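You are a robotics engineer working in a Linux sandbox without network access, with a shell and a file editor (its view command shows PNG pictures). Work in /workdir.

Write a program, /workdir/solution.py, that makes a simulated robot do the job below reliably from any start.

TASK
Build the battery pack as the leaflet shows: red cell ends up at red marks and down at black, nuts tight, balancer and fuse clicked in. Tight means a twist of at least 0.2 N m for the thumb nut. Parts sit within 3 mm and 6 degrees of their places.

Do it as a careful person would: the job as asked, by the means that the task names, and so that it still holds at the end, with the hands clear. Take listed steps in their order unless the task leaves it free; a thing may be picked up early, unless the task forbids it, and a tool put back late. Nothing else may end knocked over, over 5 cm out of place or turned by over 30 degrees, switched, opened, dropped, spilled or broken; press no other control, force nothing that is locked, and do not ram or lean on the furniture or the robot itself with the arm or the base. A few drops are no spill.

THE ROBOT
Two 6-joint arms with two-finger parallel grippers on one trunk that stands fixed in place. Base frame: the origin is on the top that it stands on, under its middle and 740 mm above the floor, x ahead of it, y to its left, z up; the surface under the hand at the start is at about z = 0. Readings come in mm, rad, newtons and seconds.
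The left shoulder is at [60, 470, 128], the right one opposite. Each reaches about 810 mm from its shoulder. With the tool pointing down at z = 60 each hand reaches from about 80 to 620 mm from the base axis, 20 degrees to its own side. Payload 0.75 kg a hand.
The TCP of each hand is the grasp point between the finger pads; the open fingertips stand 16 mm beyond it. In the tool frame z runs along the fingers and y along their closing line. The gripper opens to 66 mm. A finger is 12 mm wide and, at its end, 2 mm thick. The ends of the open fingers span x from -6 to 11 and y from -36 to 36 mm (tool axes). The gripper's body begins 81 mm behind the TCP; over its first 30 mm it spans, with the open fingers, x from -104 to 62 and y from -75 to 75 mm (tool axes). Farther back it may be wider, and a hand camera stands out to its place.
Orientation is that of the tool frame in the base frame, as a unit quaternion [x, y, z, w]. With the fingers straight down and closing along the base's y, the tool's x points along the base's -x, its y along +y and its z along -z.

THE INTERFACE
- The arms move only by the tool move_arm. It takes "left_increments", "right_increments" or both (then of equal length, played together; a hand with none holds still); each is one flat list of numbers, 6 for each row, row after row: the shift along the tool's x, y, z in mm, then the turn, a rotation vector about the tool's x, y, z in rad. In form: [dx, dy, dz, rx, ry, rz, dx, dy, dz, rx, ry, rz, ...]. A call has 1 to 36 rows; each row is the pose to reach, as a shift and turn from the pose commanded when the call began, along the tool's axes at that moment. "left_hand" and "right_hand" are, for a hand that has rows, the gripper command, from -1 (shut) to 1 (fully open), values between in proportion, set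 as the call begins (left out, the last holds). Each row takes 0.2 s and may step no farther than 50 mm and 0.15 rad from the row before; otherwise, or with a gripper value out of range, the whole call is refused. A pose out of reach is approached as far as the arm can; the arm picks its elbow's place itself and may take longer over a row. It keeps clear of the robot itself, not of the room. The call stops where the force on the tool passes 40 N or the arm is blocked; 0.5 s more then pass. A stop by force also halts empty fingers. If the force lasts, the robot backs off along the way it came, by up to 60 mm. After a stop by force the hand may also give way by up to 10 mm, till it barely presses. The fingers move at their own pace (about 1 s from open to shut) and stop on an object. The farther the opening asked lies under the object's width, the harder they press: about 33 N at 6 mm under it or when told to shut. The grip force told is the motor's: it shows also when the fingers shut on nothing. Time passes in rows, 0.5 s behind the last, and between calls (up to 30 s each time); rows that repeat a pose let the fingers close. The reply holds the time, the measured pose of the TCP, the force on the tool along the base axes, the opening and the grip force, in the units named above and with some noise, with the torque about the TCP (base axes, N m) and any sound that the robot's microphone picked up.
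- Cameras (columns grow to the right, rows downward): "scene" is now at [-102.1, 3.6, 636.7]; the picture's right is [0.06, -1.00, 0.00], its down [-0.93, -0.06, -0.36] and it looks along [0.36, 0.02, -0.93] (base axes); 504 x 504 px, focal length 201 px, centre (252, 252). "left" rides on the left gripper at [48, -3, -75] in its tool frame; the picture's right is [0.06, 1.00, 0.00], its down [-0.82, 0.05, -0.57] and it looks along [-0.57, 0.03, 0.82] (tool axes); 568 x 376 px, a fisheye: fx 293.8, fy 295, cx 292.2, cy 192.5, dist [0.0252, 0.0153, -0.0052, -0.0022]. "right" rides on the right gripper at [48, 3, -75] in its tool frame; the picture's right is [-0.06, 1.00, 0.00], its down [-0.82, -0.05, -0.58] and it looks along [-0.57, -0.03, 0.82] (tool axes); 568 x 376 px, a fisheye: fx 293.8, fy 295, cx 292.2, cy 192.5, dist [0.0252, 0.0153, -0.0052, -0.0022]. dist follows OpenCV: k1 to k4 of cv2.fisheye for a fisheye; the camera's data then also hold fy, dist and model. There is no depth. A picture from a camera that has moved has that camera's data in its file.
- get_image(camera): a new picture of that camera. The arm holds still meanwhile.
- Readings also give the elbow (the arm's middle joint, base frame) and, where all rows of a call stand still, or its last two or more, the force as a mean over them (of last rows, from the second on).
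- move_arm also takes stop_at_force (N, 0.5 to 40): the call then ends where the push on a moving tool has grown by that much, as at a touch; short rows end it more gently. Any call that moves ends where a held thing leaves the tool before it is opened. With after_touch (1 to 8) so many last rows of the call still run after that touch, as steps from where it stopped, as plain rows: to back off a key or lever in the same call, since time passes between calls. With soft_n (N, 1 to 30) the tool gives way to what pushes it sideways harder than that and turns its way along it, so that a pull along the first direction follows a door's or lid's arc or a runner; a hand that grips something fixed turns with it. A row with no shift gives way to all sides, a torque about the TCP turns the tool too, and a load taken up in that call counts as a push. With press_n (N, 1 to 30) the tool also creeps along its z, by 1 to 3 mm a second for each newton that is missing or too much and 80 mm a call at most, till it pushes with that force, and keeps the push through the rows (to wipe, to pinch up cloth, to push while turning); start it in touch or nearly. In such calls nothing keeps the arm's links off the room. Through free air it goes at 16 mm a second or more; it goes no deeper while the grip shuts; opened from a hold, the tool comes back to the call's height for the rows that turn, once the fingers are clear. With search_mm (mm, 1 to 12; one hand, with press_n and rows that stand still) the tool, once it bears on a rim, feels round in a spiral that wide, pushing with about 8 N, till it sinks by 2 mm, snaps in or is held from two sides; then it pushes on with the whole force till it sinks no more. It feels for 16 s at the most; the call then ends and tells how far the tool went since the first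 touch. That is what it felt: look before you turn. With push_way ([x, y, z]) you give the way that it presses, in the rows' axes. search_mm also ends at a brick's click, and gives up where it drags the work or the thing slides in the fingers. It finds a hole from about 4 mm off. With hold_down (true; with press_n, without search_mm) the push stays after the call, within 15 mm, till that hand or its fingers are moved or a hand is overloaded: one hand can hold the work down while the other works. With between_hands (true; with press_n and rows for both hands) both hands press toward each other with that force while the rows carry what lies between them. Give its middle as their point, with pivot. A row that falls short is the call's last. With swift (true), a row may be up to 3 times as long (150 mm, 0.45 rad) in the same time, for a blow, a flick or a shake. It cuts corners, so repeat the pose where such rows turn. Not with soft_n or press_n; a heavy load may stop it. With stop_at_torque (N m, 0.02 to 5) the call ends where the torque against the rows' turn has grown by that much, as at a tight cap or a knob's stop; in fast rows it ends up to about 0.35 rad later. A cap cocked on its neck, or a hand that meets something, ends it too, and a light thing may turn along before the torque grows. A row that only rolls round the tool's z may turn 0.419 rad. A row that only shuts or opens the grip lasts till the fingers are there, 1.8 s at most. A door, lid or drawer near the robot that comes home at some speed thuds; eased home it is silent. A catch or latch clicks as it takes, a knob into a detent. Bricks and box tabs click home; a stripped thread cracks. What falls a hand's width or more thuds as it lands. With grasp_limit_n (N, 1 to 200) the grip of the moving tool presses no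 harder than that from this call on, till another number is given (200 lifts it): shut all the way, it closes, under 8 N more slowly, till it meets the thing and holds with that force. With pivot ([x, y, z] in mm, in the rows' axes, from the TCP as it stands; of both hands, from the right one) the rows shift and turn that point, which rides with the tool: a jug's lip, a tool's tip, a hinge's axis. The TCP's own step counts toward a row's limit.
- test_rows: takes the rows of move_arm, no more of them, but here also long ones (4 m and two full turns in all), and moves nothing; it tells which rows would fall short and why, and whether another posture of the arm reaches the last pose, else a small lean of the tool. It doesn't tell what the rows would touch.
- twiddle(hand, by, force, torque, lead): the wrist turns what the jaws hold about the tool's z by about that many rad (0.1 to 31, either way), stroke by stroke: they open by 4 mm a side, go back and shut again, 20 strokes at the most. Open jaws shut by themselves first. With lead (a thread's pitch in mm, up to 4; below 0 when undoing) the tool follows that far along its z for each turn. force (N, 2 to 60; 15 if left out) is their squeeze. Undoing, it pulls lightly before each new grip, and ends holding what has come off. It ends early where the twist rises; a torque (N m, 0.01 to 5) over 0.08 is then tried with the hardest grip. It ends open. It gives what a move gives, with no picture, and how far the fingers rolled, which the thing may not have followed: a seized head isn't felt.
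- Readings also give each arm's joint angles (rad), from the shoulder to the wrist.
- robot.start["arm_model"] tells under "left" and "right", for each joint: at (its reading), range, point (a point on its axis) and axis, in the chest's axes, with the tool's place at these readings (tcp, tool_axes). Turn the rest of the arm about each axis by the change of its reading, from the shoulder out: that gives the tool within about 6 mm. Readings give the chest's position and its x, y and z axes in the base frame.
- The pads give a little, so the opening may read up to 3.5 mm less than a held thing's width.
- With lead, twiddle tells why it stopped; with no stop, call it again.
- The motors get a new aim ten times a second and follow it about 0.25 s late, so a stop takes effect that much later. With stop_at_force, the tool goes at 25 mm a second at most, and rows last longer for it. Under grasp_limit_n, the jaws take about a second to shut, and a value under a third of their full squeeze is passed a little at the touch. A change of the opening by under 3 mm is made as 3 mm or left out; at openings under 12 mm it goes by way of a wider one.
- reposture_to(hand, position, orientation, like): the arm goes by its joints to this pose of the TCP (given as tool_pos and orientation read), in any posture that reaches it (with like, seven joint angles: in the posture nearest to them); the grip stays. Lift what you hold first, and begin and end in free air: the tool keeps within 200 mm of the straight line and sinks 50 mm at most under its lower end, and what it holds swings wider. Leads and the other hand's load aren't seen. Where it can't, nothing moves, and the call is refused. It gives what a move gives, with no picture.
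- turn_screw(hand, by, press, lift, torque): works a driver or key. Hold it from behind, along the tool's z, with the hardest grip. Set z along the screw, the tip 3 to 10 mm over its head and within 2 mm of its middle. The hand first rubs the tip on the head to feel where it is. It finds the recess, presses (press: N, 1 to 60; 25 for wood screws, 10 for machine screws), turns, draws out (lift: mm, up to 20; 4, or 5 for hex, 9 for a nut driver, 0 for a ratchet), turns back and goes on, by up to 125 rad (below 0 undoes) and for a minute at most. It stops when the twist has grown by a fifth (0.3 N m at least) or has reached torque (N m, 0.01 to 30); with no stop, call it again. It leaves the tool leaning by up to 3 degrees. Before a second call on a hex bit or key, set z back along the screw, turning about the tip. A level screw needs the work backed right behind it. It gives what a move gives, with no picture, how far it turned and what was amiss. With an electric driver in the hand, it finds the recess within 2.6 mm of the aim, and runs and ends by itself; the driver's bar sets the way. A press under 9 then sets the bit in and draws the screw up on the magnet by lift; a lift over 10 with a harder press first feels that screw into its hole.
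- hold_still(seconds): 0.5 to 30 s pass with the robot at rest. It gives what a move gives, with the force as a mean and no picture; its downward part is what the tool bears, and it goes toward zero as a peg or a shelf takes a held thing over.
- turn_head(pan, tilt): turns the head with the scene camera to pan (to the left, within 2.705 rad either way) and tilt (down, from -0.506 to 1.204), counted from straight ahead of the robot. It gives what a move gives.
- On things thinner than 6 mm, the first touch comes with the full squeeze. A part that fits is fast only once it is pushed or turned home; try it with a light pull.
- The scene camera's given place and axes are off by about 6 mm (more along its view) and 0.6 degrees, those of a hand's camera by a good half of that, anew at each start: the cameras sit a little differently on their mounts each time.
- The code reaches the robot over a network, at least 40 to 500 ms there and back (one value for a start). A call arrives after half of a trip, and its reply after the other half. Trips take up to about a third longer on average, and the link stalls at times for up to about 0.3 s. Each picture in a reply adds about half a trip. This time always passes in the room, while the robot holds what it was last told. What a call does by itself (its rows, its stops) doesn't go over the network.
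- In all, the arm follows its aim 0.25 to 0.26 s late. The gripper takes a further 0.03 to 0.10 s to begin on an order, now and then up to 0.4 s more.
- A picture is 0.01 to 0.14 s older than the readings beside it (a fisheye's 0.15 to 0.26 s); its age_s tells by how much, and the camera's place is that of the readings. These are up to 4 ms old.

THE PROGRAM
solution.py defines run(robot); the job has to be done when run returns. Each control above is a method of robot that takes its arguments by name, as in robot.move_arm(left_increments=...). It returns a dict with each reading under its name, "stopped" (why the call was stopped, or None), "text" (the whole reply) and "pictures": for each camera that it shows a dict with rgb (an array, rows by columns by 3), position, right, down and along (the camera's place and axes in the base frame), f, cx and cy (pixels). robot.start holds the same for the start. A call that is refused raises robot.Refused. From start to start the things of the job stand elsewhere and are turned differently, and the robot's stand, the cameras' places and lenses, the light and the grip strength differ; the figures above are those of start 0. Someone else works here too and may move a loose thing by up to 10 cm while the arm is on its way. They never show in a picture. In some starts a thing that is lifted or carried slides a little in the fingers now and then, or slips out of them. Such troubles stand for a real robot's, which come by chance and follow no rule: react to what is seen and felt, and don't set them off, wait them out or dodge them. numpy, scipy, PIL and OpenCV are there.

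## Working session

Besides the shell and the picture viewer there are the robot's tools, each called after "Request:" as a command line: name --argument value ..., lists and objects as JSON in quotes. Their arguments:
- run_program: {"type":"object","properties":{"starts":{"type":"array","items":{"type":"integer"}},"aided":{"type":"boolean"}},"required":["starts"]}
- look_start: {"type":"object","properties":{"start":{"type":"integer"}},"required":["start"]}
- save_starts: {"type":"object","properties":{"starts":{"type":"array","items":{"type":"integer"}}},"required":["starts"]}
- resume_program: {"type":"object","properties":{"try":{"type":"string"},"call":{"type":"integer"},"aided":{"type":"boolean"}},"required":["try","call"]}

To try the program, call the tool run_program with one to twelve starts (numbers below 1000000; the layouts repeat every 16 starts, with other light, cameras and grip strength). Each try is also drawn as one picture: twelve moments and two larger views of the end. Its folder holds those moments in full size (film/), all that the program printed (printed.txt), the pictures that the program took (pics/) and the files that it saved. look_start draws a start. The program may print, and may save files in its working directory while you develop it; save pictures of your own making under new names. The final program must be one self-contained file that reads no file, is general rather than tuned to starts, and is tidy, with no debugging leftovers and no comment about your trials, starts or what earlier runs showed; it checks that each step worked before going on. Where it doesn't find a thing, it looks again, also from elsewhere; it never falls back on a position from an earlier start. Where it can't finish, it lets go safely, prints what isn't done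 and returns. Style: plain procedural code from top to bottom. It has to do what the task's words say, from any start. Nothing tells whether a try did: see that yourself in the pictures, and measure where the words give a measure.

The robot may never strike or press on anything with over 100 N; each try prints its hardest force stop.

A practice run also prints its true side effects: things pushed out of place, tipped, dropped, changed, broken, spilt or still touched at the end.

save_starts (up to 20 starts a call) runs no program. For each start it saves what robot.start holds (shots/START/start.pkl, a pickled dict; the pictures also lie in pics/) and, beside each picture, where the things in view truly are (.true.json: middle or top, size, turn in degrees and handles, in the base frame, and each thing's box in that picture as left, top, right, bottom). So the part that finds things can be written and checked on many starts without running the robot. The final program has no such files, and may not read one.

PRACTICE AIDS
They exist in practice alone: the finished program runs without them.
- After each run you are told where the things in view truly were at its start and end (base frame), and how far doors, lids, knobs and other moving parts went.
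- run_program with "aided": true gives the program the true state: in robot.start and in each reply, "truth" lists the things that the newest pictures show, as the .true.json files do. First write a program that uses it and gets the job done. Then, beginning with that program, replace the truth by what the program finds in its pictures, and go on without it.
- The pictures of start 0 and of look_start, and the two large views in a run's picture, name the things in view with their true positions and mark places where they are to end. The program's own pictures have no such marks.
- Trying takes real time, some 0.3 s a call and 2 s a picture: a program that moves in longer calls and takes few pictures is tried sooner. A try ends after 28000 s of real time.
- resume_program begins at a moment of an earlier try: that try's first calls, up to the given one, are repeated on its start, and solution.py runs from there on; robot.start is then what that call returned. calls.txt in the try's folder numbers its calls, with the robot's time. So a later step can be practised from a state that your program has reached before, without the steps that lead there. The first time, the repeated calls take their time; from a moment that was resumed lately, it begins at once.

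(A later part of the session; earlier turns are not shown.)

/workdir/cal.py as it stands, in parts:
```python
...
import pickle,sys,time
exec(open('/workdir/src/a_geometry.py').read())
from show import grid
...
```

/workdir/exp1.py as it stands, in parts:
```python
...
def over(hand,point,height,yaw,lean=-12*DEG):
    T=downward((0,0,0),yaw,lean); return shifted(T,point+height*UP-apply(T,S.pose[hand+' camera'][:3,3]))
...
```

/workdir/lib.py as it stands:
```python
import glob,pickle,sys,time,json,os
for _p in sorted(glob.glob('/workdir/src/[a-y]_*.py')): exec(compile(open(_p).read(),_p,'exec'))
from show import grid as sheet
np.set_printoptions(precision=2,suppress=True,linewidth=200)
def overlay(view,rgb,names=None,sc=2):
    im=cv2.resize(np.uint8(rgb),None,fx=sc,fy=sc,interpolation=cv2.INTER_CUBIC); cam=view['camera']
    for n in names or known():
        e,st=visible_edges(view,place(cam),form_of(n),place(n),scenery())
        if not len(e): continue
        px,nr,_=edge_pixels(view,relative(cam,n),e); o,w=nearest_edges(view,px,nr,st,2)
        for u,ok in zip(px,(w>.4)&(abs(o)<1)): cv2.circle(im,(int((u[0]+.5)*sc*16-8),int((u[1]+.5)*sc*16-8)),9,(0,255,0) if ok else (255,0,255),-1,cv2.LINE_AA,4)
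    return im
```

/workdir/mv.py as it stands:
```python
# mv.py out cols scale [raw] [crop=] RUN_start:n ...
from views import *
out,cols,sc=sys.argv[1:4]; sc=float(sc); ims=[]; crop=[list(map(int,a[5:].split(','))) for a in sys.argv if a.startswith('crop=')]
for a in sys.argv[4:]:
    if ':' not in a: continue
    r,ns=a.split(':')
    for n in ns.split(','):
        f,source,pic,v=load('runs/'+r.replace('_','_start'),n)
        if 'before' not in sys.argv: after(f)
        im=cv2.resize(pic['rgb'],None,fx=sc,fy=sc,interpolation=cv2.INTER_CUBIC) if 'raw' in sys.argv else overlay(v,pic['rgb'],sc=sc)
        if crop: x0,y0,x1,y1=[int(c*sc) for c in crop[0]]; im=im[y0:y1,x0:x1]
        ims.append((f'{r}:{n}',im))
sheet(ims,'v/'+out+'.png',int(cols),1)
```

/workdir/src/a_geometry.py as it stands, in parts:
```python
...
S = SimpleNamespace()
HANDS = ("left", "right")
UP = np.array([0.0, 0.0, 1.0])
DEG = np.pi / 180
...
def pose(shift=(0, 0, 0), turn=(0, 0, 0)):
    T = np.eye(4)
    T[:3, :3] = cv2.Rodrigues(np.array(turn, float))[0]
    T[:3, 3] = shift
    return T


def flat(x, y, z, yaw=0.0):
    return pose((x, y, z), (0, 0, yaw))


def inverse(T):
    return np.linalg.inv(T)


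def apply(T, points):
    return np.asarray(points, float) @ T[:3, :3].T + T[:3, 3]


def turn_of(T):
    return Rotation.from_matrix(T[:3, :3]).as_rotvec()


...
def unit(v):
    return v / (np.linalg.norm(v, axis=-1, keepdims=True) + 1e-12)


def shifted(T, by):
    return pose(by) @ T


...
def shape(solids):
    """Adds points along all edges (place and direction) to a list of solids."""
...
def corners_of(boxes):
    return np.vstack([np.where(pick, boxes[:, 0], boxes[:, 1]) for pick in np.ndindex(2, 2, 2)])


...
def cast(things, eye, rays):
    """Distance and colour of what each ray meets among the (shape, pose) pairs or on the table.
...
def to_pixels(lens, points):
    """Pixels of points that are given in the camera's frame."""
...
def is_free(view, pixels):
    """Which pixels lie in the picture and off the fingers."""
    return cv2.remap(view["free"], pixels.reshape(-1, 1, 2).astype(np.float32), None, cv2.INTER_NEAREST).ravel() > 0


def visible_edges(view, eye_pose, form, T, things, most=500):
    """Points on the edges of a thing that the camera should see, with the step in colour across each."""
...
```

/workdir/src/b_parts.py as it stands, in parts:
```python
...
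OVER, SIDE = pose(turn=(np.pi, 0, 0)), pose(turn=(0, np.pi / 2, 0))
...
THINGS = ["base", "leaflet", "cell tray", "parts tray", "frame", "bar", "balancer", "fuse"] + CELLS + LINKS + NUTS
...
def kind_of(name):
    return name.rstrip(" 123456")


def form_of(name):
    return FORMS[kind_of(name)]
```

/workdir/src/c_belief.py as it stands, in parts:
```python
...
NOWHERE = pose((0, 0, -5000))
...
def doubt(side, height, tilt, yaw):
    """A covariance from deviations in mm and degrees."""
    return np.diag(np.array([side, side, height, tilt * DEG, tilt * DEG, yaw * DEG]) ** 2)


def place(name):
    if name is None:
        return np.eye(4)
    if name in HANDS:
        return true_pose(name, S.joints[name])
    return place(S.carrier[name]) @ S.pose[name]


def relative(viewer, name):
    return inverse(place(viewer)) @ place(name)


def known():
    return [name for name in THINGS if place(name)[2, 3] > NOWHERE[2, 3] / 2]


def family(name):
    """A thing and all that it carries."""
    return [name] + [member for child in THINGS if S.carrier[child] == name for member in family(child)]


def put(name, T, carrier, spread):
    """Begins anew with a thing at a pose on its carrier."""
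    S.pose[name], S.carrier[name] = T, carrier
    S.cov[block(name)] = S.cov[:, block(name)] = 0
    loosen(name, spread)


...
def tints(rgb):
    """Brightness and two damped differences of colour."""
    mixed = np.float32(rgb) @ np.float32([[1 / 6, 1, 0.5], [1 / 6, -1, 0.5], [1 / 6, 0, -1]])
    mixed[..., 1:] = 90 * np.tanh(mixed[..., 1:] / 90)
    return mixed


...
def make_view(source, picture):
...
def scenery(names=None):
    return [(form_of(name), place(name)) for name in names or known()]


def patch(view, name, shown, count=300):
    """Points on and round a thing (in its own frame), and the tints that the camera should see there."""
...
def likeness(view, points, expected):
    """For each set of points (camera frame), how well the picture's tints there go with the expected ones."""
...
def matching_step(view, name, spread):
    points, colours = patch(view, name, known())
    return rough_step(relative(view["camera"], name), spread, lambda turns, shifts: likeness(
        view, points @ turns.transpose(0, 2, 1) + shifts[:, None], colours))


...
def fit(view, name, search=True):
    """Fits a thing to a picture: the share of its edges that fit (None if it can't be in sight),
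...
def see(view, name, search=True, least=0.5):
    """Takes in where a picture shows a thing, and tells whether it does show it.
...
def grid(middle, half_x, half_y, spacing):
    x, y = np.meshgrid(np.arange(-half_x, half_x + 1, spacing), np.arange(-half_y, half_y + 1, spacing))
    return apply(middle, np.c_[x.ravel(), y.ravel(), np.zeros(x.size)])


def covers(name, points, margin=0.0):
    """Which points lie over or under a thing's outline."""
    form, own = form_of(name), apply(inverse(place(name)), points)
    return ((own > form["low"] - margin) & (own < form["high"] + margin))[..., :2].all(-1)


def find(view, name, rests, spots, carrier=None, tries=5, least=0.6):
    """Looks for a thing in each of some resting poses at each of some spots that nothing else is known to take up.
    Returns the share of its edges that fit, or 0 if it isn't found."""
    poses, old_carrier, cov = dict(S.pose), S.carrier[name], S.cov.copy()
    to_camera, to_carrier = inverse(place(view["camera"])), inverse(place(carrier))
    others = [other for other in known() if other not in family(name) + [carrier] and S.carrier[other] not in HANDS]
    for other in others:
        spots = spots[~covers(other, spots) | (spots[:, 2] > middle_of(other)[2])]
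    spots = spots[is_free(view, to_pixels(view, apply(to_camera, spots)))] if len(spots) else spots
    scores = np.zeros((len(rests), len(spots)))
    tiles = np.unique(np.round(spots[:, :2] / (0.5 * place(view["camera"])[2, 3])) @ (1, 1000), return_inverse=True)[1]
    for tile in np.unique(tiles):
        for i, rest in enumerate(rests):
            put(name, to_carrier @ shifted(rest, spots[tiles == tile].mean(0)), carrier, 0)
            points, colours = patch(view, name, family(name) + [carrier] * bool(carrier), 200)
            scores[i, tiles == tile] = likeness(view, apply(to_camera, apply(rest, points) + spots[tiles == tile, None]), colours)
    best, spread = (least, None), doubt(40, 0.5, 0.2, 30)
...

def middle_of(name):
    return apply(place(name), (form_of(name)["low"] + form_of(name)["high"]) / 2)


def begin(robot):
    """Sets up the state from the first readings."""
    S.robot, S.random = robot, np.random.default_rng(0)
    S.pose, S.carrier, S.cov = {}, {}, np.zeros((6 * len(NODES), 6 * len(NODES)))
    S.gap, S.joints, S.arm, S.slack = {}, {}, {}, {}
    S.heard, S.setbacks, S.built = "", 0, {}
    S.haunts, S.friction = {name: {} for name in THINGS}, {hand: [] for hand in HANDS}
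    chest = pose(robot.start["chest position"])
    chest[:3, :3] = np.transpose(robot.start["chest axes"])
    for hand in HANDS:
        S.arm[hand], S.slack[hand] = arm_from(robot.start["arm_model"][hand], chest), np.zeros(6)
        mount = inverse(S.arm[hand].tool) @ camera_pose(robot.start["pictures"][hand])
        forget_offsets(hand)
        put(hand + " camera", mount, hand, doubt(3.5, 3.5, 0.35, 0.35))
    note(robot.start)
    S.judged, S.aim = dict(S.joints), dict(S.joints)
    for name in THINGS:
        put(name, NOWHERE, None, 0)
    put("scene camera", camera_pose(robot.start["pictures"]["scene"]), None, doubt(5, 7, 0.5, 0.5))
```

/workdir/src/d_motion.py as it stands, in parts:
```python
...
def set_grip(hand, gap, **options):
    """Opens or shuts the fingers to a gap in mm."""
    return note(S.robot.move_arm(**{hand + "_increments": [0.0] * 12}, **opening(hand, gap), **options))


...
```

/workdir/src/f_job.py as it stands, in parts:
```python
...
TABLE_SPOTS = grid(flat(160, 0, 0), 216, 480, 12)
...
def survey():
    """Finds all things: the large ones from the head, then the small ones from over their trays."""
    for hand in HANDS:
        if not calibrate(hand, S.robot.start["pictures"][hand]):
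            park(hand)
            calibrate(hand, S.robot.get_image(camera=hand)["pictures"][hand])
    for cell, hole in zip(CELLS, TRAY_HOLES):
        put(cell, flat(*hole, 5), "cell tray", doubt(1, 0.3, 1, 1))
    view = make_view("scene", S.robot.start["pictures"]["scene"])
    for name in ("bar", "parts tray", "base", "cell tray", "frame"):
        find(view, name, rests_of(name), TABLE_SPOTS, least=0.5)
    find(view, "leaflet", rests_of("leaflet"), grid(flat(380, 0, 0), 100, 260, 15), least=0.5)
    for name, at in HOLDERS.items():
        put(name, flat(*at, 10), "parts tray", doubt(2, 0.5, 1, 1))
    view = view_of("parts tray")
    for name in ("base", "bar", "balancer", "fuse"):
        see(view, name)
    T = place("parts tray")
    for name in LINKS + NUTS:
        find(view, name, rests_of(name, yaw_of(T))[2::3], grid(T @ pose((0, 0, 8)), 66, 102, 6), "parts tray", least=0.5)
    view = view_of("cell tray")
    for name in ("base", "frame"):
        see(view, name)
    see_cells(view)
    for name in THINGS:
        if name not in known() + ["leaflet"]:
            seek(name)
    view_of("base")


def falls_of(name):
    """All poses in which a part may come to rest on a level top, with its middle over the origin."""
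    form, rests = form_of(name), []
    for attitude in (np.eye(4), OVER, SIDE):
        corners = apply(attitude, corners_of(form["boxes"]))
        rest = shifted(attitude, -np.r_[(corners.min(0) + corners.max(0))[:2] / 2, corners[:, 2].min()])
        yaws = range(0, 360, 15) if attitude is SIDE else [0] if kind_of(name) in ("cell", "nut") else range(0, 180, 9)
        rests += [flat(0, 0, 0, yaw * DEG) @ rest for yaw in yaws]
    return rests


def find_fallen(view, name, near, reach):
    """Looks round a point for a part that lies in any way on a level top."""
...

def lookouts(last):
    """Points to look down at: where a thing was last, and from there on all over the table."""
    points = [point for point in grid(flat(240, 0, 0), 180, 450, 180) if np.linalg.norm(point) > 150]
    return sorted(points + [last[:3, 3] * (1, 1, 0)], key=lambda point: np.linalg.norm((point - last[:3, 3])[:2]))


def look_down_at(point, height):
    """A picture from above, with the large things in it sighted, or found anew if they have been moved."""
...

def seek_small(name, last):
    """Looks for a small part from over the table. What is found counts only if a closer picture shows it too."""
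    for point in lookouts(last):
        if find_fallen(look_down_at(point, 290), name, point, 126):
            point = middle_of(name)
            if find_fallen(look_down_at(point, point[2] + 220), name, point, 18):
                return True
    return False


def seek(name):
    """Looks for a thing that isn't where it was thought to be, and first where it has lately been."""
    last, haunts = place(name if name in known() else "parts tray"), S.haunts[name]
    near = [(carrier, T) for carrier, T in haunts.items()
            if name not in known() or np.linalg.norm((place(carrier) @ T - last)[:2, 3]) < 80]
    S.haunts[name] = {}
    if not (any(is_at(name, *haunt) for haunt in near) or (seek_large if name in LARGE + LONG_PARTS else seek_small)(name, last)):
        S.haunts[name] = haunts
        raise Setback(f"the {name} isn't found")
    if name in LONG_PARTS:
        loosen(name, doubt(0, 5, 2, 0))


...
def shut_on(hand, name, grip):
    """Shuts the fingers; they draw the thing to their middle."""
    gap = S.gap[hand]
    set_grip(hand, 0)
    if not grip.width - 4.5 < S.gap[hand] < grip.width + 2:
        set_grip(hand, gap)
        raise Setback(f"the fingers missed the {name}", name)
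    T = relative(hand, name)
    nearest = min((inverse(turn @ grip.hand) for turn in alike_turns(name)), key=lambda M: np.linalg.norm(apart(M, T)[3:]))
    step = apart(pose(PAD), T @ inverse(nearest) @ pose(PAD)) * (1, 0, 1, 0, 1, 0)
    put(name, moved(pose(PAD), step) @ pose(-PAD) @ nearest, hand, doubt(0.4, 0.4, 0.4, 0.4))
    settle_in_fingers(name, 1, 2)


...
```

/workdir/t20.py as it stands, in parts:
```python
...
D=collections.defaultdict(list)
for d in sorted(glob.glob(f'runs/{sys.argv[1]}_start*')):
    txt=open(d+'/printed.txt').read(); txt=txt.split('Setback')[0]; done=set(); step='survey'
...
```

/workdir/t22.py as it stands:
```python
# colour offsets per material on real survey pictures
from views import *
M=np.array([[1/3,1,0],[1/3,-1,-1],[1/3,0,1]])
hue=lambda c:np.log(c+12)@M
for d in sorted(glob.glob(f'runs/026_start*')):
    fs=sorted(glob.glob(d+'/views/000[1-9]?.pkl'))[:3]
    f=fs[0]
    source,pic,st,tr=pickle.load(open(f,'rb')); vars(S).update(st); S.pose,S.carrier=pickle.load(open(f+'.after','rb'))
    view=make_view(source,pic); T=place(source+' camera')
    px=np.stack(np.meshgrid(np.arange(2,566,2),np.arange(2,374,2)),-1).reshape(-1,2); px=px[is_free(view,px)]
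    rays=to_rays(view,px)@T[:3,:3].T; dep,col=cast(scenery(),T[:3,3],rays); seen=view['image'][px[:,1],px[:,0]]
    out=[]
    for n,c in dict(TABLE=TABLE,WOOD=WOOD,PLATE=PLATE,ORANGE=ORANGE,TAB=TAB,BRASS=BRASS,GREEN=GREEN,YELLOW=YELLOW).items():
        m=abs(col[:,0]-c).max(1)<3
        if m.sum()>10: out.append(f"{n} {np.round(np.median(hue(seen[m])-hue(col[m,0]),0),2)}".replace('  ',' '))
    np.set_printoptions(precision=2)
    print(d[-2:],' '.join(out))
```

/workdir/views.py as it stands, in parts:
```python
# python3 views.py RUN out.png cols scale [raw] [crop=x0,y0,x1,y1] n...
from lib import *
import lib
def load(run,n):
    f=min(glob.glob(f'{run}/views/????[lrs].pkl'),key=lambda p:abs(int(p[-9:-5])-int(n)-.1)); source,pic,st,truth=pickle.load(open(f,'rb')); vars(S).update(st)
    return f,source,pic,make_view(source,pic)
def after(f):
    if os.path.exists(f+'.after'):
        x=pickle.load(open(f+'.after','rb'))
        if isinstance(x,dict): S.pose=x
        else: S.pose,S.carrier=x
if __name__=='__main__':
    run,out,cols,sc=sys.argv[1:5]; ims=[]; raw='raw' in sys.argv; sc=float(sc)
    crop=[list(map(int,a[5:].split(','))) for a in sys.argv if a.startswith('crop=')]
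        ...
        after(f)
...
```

View /workdir/v/a.png

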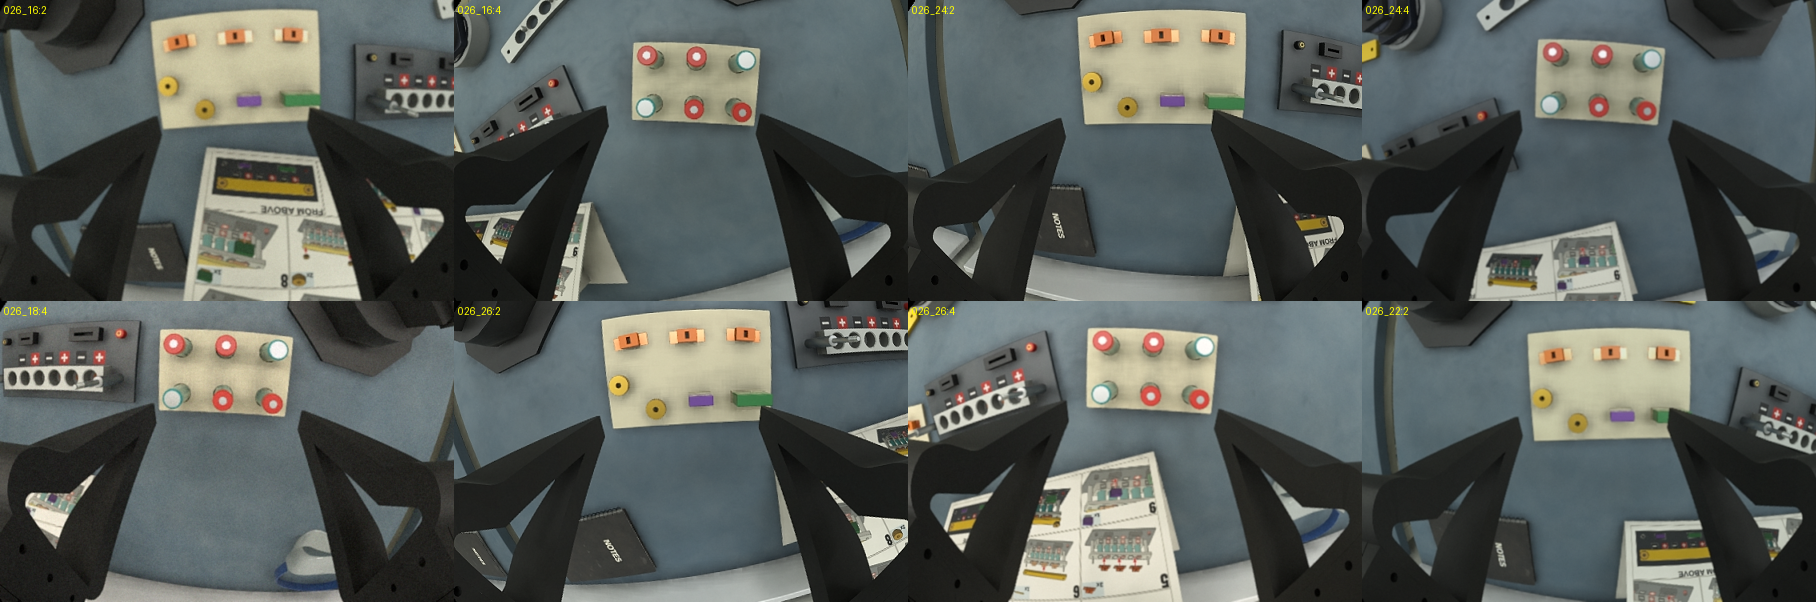

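```bash
cd /workdir; python3 - <<'E'
p='src/a_geometry.py'; s=open(p).read()
s=s.replace('''    return cv2.remap(view["free"], pixels.reshape(-1, 1, 2).astype(np.float32), None, cv2.INTER_NEAREST).ravel() > 0
''','''    columns, rows = np.clip(np.round(pixels), 0, np.array(view["free"].shape[::-1]) - 1).astype(int).T
    return view["free"][rows, columns] > 0
''')
open(p,'w').write(s)
p='src/c_belief.py'; s=open(p).read()
s=s.replace('''apply(to_camera, spots)))] if len(spots) else spots''','''apply(to_camera, spots)))]''')
open(p,'w').write(s)
E
python3 t22.py
```

```text
16 TABLE [-0.27 0.03 -0.05] WOOD [-0.13 -0.01 0.01] PLATE [-0.19 -0.04 -0.03] ORANGE [ 0.18 -0.16 0.34] TAB [ 0.1 -0.17 0.09] BRASS [ 0.1 -0.05 0.28] GREEN [0.07 0.33 0.21]
17 TABLE [ 0.1 -0.01 -0.02] WOOD [ 0.16 -0.04 0.11] PLATE [ 0.3 -0.07 -0.01] ORANGE [ 0.49 -0.36 0.43] TAB [ 0.32 -0.25 0.24] BRASS [ 0.34 -0.09 0.3 ] GREEN [0.49 0.38 0.29]
18 TABLE [-0.08 0.04 -0.05] WOOD [ 0.11 -0.02 0. ] PLATE [ 0.08 -0.04 -0.04] ORANGE [ 0.35 -0.22 0.28] TAB [ 0.2 -0.19 -0.01] BRASS [ 0.37 -0.1  0.34] GREEN [0.24 0.28 0.16]
19 TABLE [-0.31 0.08 -0.07] WOOD [-0.19 0.05 -0.02] PLATE [-0.19 0.02 -0.06] ORANGE [ 0.07 -0.03 0.24] TAB [-0.06 0.07 -0.08] BRASS [-0.05 0.02 0.23] GREEN [0.06 0.49 0.21] YELLOW [0.05 0.03 0.25]
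20 TABLE [-0.12 0.05 -0.03] WOOD [-0.01 -0.  0.03] PLATE [ 0.12 -0.01 -0.03] ORANGE [ 0.29 -0.22 0.38] TAB [ 0.13 -0.15 0.09] BRASS [ 0.08 -0.02 0.26] GREEN [0.28 0.41 0.25]
21 TABLE [ 0.01 -0.01 -0.02] WOOD [ 0.08 -0.04 0.06] PLATE [ 0.17 -0.07 -0. ] ORANGE [ 0.39 -0.25 0.4 ] TAB [ 0.22 -0.19 0.09] BRASS [ 0.28 -0.09 0.33] GREEN [0.3 0.3 0.25]
22 TABLE [-0.27 -0.  -0.02] WOOD [-0.13 -0.04 0.03] PLATE [-0.14 -0.07 -0.01] ORANGE [ 0.19 -0.19 0.36] TAB [ 0.1 -0.2  0.11] BRASS [ 0.06 -0.07 0.29] GREEN [0.07 0.36 0.25]
23 TABLE [-0.11 0.03 -0.05] WOOD [ 0.07 -0.02 0.01] PLATE [-0.06 -0.04 -0.04] ORANGE [ 0.35 -0.21 0.32] TAB [ 0.26 -0.24 0.08] BRASS [ 0.3 -0.1  0.32] GREEN [0.21 0.29 0.18]
24 TABLE [-0.3  0.02 -0.03] WOOD [-0.16 -0.02 0.02] PLATE [-0.17 -0.05 -0.02] ORANGE [ 0.14 -0.12 0.3 ] TAB [ 0.02 -0.01 -0.02] BRASS [ 0.04 -0.04 0.26] GREEN [-0.  0.29 0.21]
25 TABLE [-0.17 0.03 0.02] WOOD [-0.09 -0.01 0.07] ORANGE [ 0.19 -0.13 0.37] TAB [ 0.04 -0.02 0.05] BRASS [-0.03 -0.03 0.32] GREEN [0.21 0.42 0.33] YELLOW [ 0.14 -0.04 0.34]
26 TABLE [-0.29 0.01 -0.02] WOOD [-0.12 -0.02 0.03] PLATE [-0.27 -0.05 -0.01] ORANGE [ 0.17 -0.12 0.31] TAB [ 0.06 -0.04 0. ] BRASS [ 0.11 -0.05 0.29] GREEN [-0.01 0.26 0.19]
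27 TABLE [-0.07 0.03 -0.01] WOOD [ 0.02 -0.01 0.04] PLATE [ 0.07 -0.03 -0.01] ORANGE [ 0.29 -0.19 0.37] TAB [ 0.11 -0.07 0.04] BRASS [ 0.14 -0.04 0.29] GREEN [0.24 0.34 0.24]
```

```bash
cd /workdir; cat > t21.py <<'E'
# candidates of find_fallen on real survey pictures
from views import *
import time
g=find_fallen.__globals__; _fit=g['fit']
def telling(view,name):
    eye = place(view["camera"])[:3, 3]
    points, colours = patch(view, name, known(),600)
    rays = unit(apply(place(name), points) - eye)
    without = tints(cast(scenery([o for o in known() if o not in family(name)]), eye, rays)[1][:, 0])
    seen = apply(relative(view["camera"], name), points)[None]
    return likeness(view, seen, colours)[0], likeness(view, seen, without)[0]
C=[]
def spy(view,name,search=True):
    r=_fit(view,name,search)
    if r[0] and r[0]>0.45 and not search:
        keep=dict(S.pose); S.pose[name]=S.pose[name]@pose(r[1][:3],r[1][3:])
        n=len(visible_edges(view,place(view['camera']),form_of(name),place(name),scenery())[0])
        d=np.linalg.norm((middle_of(name)-WAS)[:2]); C.append((('T' if d<9 else 'f')+{1:'U',0:'S',-1:'O'}[round(place(name)[2,2])],r[0],n,*telling(view,name))); S.pose=keep
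    return (0.01,)+r[1:]
g['fit']=spy
for d in sorted(glob.glob(f'runs/{sys.argv[1]}_start*'))[int(sys.argv[2])::int(sys.argv[3])]:
    fs=sorted(glob.glob(d+'/views/000[1-9]?.pkl'))[:3]
    full=pickle.load(open(fs[2]+'.after','rb'))
    for f,names in ((fs[0],('link 1','nut 1','nut 2')),(fs[1],('link 1','nut 1')),(fs[2],('link 1','nut 1'))):
        for name in names:
            source,pic,st,tr=pickle.load(open(f,'rb')); vars(S).update(st); po,ca=pickle.load(open(f+'.after','rb'))
            S.pose,S.carrier=dict(po),dict(ca); S.cov=pickle.load(open(fs[2],'rb'))[2]['cov'].copy()
            for n in THINGS:
                if n not in known(): S.pose[n],S.carrier[n]=full[0][n],full[1][n]
            view=make_view(source,pic); WAS=middle_of(name); near=place(source+' camera')[:3,3]; t=time.time(); C.clear()
            ok=find_fallen(view,name,near,126)
            print(d[-2:],f[-9:-4],name,'|'.join(f'{a} {b:.2f} {n} {c:.2f} {e:.2f}' for a,b,n,c,e in sorted(C,key=lambda c:-c[1]-(c[0][0]=="T"))[:5]),flush=True)
E
export OMP_NUM_THREADS=1; (timeout 500 python3 t21.py 026 0 4 > /tmp/a.txt 2>&1 & timeout 500 python3 t21.py 026 2 4 > /tmp/b.txt 2>&1; wait); cat /tmp/a.txt /tmp/b.txt
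```

```text
16 0002r link 1 TU 0.89 127 0.67 -0.00|TO 0.86 81 0.66 -0.00|TO 0.84 83 0.67 0.00|TS 0.67 105 0.56 0.00|TS 0.62 128 0.57 -0.00
16 0002r nut 1 TU 0.95 76 0.68 0.17|TO 0.89 61 0.73 0.22
16 0002r nut 2 TO 0.61 63 0.66 0.43|TS 0.46 55 0.51 0.36
16 0004l link 1 
16 0004l nut 1 fS 0.89 22 0.25 -0.00|fS 0.64 18 0.24 0.00|fS 0.61 11 0.67 0.67
16 0007l link 1 fS 0.67 33 0.64 0.74
16 0007l nut 1 
20 0002r link 1 TU 1.00 120 0.71 -0.00|TO 0.89 83 0.71 -0.00|TS 0.57 132 0.61 0.00|TS 0.55 124 0.58 0.00
20 0002r nut 1 TO 0.80 65 0.74 0.49|TS 0.58 59 0.58 0.33|TS 0.48 58 0.60 0.40
20 0002r nut 2 TO 0.92 62 0.74 0.13|TS 0.47 55 0.62 0.29
20 0004l link 1 fO 0.51 71 0.56 0.75
20 0004l nut 1 
20 0006l link 1 fS 0.50 69 0.68 0.76
20 0006l nut 1 fS 0.71 21 0.67 0.72|fS 0.62 26 0.67 0.72|fS 0.46 25 0.65 0.72
24 0002r link 1 TU 0.94 118 0.69 -0.00|TU 0.93 118 0.70 -0.00|TO 0.83 69 0.72 -0.00|fS 0.48 129 0.48 0.00
24 0002r nut 1 TU 0.99 77 0.74 0.13|TO 0.95 61 0.72 0.09|TS 0.46 54 0.52 0.19|fS 0.56 27 0.20 0.00|fS 0.50 41 0.20 -0.00
24 0002r nut 2 TO 0.59 64 0.66 0.41|TS 0.46 63 0.61 0.63|fS 0.56 27 0.20 0.00|fS 0.50 41 0.20 -0.00
24 0004l link 1 fO 1.00 18 0.77 0.77|fO 1.00 2 0.60 0.60|fO 1.00 70 0.61 0.72|fO 0.71 34 0.26 0.71|fS 0.47 28 0.67 0.71
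24 0004l nut 1 fS 0.61 14 0.36 0.69|fS 0.50 23 0.35 0.70|fS 0.48 18 0.21 0.69
24 0006r link 1 fS 0.78 18 0.65 0.83|fO 0.55 37 0.59 0.82
24 0006r nut 1 
18 0002r link 1 TO 1.00 69 0.64 0.00|TU 0.87 107 0.68 -0.00|TS 0.74 103 0.62 0.00
18 0002r nut 1 TU 0.94 77 0.74 0.34|TO 0.90 61 0.73 0.19|fO 0.52 46 0.67 -0.00
18 0002r nut 2 fS 0.57 51 0.56 -0.00|fO 0.56 47 0.64 0.00|fS 0.49 47 0.56 -0.00
18 0004l link 1 fO 0.90 72 0.68 0.76|fS 0.50 48 0.62 0.70|fO 0.48 32 0.37 0.59|fS 0.47 52 0.64 0.73
18 0004l nut 1 fS 0.67 17 0.73 0.73
18 0006r link 1 TU 1.00 136 0.64 0.00|TS 0.60 149 0.61 -0.00|TS 0.57 143 0.64 -0.00|fS 0.55 147 0.62 -0.00
18 0006r nut 1 TU 0.98 93 0.71 0.16|TO 0.92 74 0.72 0.22|fO 0.54 57 0.67 0.00
22 0002r link 1 TU 0.98 116 0.67 -0.00|TO 0.97 83 0.67 -0.00|TS 0.66 129 0.63 0.00|TS 0.65 128 0.61 -0.00
22 0002r nut 1 TO 0.93 55 0.74 0.00|TU 0.90 71 0.72 0.16|TS 0.48 57 0.57 0.18|TS 0.48 62 0.56 -0.00|TS 0.46 56 0.57 0.32
22 0002r nut 2 TU 0.75 74 0.67 0.38|TO 0.62 61 0.68 0.36|TS 0.53 54 0.54 0.24
22 0004l link 1 fS 0.69 65 0.63 0.69|fO 0.59 14 0.68 0.80
22 0004l nut 1 fS 0.62 6 0.73 0.73|fS 0.45 15 0.75 0.75
22 0006l link 1 fU 0.54 43 0.68 0.75
22 0006l nut 1 fS 0.49 30 0.61 0.71
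26 0002r link 1 TU 0.97 118 0.72 0.00|TU 0.97 119 0.70 0.00|TO 0.86 69 0.70 -0.00|TO 0.86 70 0.68 0.00|TS 0.62 129 0.52 0.00
26 0002r nut 1 TU 1.00 75 0.71 0.18|TO 0.92 63 0.73 0.14|TS 0.48 59 0.56 0.17|TS 0.47 53 0.53 0.19
26 0002r nut 2 TU 0.67 77 0.68 0.42|TO 0.62 64 0.66 0.46|TS 0.47 65 0.48 0.30
26 0004l link 1 fO 1.00 3 0.78 0.78|fO 1.00 0 0.65 0.65|fO 0.58 72 0.38 0.73|fO 0.49 50 0.36 0.72
26 0004l nut 1 fS 0.64 15 0.73 0.72
26 0007l link 1 
26 0007l nut 1 fS 0.65 17 0.55 0.82
```

```bash
cd /workdir; python3 - <<'E'
p='src/c_belief.py'; s=open(p).read()
a=s.index('def find('); b=s.index('def middle_of')
s=s[:a]+'''def proof(view, name, least):
    """How strongly a picture speaks for a thing at its pose: by the edge points that fit beyond chance.
    It doesn't if too small a share fits, or if the tints there go as well with the thing's absence."""
    camera, share = place(view["camera"]), fit(view, name, search=False)[0] or 0
    points, colours = patch(view, name, known())
    rays = unit(apply(place(name), points) - camera[:3, 3])
    behind = cast(scenery([other for other in known() if other not in family(name)]), camera[:3, 3], rays)[1]
    present, absent = (likeness(view, apply(relative(view["camera"], name), points)[None], expected)[0]
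                       for expected in (colours, tints(behind[:, 0])))
    if share < least or present < max(absent, 0.15) + 0.15:
        return 0
    return (share - 0.4) * len(visible_edges(view, camera, form_of(name), place(name), scenery())[0])


def find(view, name, rests, spots, carrier=None, least=0.5, beat=0.0):
    """Looks for a thing in each of some resting poses at each of some spots that nothing else is known to take up.
    Returns the proof for the best of them, or 0 if none beats the proof given."""
    poses, old_carrier, cov = dict(S.pose), S.carrier[name], S.cov.copy()
    to_camera, to_carrier = inverse(place(view["camera"])), inverse(place(carrier))
    others = [other for other in known() if other not in family(name) + [carrier] and S.carrier[other] not in HANDS]
    for other in others:
        spots = spots[~covers(other, spots) | (spots[:, 2] > middle_of(other)[2])]
    spots = spots[is_free(view, to_pixels(view, apply(to_camera, spots)))]
    scores = np.zeros((len(rests), len(spots)))
    tiles = np.unique(np.round(spots[:, :2] / (0.5 * place(view["camera"])[2, 3])) @ (1, 1000), return_inverse=True)[1]
    for tile in np.unique(tiles):
        for i, rest in enumerate(rests):
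            put(name, to_carrier @ shifted(rest, spots[tiles == tile].mean(0)), carrier, 0)
            points, colours = patch(view, name, family(name) + [carrier] * bool(carrier), 200)
            scores[i, tiles == tile] = likeness(view, apply(to_camera, apply(rest, points) + spots[tiles == tile, None]), colours)
    best, spread = (beat, None), doubt(40, 0.5, 0.2, 30)
    for _ in range(5):
        if scores.max(initial=0) < 0.15:
            break
        i, k = np.unravel_index(scores.argmax(), scores.shape)
        alike = [np.linalg.norm(turn_of(inverse(rest) @ rests[i])) < 0.4 for rest in rests]
        scores[np.ix_(alike, np.linalg.norm(spots - spots[k], axis=1) < 22)] = 0
        put(name, to_carrier @ shifted(rests[i], spots[k]), carrier, spread)
        axes, slack = np.kron(np.eye(2), rests[i][:3, :3]), 2 + max(form_of(name)["high"] - form_of(name)["low"]) / 12
        step = matching_step(view, name, axes.T @ doubt(slack, 0.1, 0.1, 6) @ axes)
        T = S.pose[name] = S.pose[name] @ pose(step[:3], step[3:])
        if not any(covers(other, middle_of(name)) for other in others if kind_of(other) == kind_of(name)):
            best = max(best, (proof(view, name, least), T), key=lambda pair: pair[0])
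        S.pose = dict(poses)
    if best[1] is None:
        S.pose, S.carrier[name], S.cov = poses, old_carrier, cov
        return 0
    put(name, best[1], carrier, spread)
    see(view, name, search=False, least=0)
    return best[0]


'''+s[b:]
s=s.replace('''S.heard, S.setbacks, S.built = "", 0, {}''','''S.heard, S.setbacks, S.built, S.touched = "", 0, {}, set()''')
open(p,'w').write(s)
p='src/f_job.py'; s=open(p).read()
a=s.index('def falls_of'); b=s.index('def lookouts')
s=s[:a]+'''def falls_of(name, attitude):
    """The poses in which a part rests on a level top in an attitude, with its middle over the origin."""
    corners = apply(attitude, corners_of(form_of(name)["boxes"]))
    rest = shifted(attitude, -np.r_[(corners.min(0) + corners.max(0))[:2] / 2, corners[:, 2].min()])
    yaws = range(0, 360, 15) if attitude is SIDE else [0] if kind_of(name) in ("cell", "nut") else range(0, 180, 9)
    return [flat(0, 0, 0, yaw * DEG) @ rest for yaw in yaws]


def find_on_tops(view, name, attitudes, near, radius):
    """Looks round a point for a part that rests on any level top."""
    spots, best = grid(flat(*near[:2], 0), radius, radius, 6), 0
    put(name, NOWHERE, None, 0)
    for carrier, top in ((None, 0), ("parts tray", 8), ("base", 8.5), ("cell tray", 24), ("frame", 10), ("bar", 10)):
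        there = spots[covers(carrier, spots)] + (place(carrier)[2, 3] + top) * UP if carrier else spots
        for attitude in attitudes:
            best = find(view, name, falls_of(name, attitude), there, carrier, beat=best) or best
    return name in known()


'''+s[b:]
a=s.index('def seek_small'); b=s.index('def seek(name)')
s=s[:a]+'''def seek_small(name, last):
    """Looks for a small part from over the table. One that has been in the fingers may have fallen over.
    What is found counts only if a closer picture shows it too."""
    attitudes = [np.eye(4), OVER, SIDE] if name in S.touched else [np.eye(4) if last[2, 2] > 0 else OVER]
    for point in lookouts(last):
        if find_on_tops(look_down_at(point, 290), name, attitudes, point, 126):
            point = middle_of(name)
            if find_on_tops(look_down_at(point, point[2] + 220), name, attitudes, point, 18):
                return True
    return False


'''+s[b:]
s=s.replace(", TABLE_SPOTS, least=0.5)",", TABLE_SPOTS)").replace("100, 260, 15), least=0.5)","100, 260, 15))").replace('"parts tray", least=0.5)','"parts tray")')
s=s.replace('''    gap = S.gap[hand]
    set_grip(hand, 0)
''','''    gap = S.gap[hand]
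    S.touched.add(name)
    set_grip(hand, 0)
''')
open(p,'w').write(s)
E
grep -n "least" src/f_job.py
cat > t21.py <<'E'
# find_on_tops on real survey pictures
from views import *
import time
for d in sorted(glob.glob(f'runs/{sys.argv[1]}_start*'))[int(sys.argv[2])::int(sys.argv[3])]:
    fs=sorted(glob.glob(d+'/views/000[1-9]?.pkl'))[:3]
    full=pickle.load(open(fs[2]+'.after','rb')); out=[]; t=time.time()
    for f,names in ((fs[0],('link 1','nut 1','nut 2')),(fs[1],('link 1','nut 1')),(fs[2],('link 1','nut 1'))):
        for name in names:
            source,pic,st,tr=pickle.load(open(f,'rb')); vars(S).update(st); po,ca=pickle.load(open(f+'.after','rb'))
            S.pose,S.carrier=dict(po),dict(ca); S.cov=pickle.load(open(fs[2],'rb'))[2]['cov'].copy()
            for n in THINGS:
                if n not in known(): S.pose[n],S.carrier[n]=full[0][n],full[1][n]
            view=make_view(source,pic); was=middle_of(name); near=place(source+' camera')[:3,3]
            ok=find_on_tops(view,name,[np.eye(4),OVER,SIDE],near,126)
            out.append(f"{name[0]}:"+(f"{np.linalg.norm(middle_of(name)-was):.0f}"+{1:'U',0:'S',-1:'O'}[round(place(name)[2,2])] if ok else '-'))
    print(d[-2:],*out,round(time.time()-t),flush=True)
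E
export OMP_NUM_THREADS=1; (timeout 560 python3 t21.py 026 1 4 > /tmp/a.txt 2>&1 & timeout 560 python3 t21.py 026 2 4 > /tmp/b.txt 2>&1; wait); cat /tmp/a.txt /tmp/b.txt; ls t*.py
```

```text
68:        if see(view, name, least=0.6):
133:            find(view, name, rests_of(name, yaw_of(place(name))), grid(place(name), 108, 108, 12), least=0.7)
142:    if not see(view, name, least=0.45 if name in NUTS else 0.55) or np.linalg.norm((S.pose[name] - T)[:3, 3]) > 8:
155:    return any(find(look_down_at(point, 340), name, rests, TABLE_SPOTS, least=0.75) for point in lookouts(last))
196:    return see(view, name, least=(0.38 if name in NUTS else 0.5) - 0.03 * S.setbacks)
249:            if not see(take_view(taker), name, least=0.4) and back:
336:    if not see(view, name, least=0.55):
338:        see(view, name, least=0.4)
17 l:1U n:0U n:0U l:- n:- l:- n:- 72
21 l:1U n:0U n:1U l:- n:- l:1U n:0U 80
25 l:1U n:0U n:0U l:- n:- l:- n:- 85
18 l:0U n:0U n:105U l:- n:- l:0U n:1U 71
22 l:1U n:0U n:1U l:- n:- l:- n:- 84
26 l:7U n:3U n:2U l:- n:- l:- n:- 86
t1.py
t10.py
t11.py
t12.py
t13.py
t13b.py
t14.py
t15.py
t16.py
t17.py
t18.py
t19.py
t2.py
t20.py
t21.py
t22.py
t3.py
t4.py
t5.py
t6.py
t7.py
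t8.py
t9.py
tv.py
```

```bash
cd /workdir; python3 mv.py a 2 1.5 026_18:2 026_26:2; grep -m12 -E "FIND" runs/026_start18/printed.txt; cat t14.py | head -30
```

```text
   <0> FIND bar True [  31.8 -230.7   -0. ] (12.0s)
   <0> FIND parts tray True [ 209.8 -246.2    0.1] (15.7s)
   <0> FIND base True [198.5  59.3   0.1] (27.8s)
   <0> FIND cell tray True [194.5 305.4  -0.1] (15.4s)
   <0> FIND frame True [ 13.9 214.3  -0.1] (12.4s)
   <0> FIND leaflet True [386.1 -93.3  -0.1] (8.4s)
   <2> FIND link 1 True [ 196.8 -172.4    7.4] (9.9s)
   <2> FIND link 2 True [ 163.3 -313.     7.8] (8.4s)
   <2> FIND link 3 False [    0.     0. -5000.] (5.1s)
   <2> FIND nut 1 True [ 257.1 -307.4    7.8] (1.2s)
   <2> FIND nut 2 True [ 212.2 -343.3    8. ] (8.7s)
   <6> FIND link 3 False [    0.     0. -5000.] (14.7s)
from views import *
def state(path):
    vars(S).update(pickle.load(open(path,'rb'))[1])
state('runs/026_start18/mark_8.pkl')
for n in LINKS: print(n,S.carrier[n],place(n)[:3,3],np.degrees(turn_of(place(n))))
name='link 3'; seat=STEPS[9][1]
for g in grips_of(name)[:9]:
    for hand in HANDS:
        print(hand,round(g.price,1),'pick',best_turn(hand,name,place(name),g.hand,g.width+16)[0],'place',best_turn(hand,name,place('base')@seat,g.hand,g.width+6)[0],[round(clearance(place('base')@seat@t@g.hand,g.width+6,name),2) for t in alike_turns(name)],[round(clearance(place(name)@t@g.hand,g.width+16,name),2) for t in alike_turns(name)])
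```

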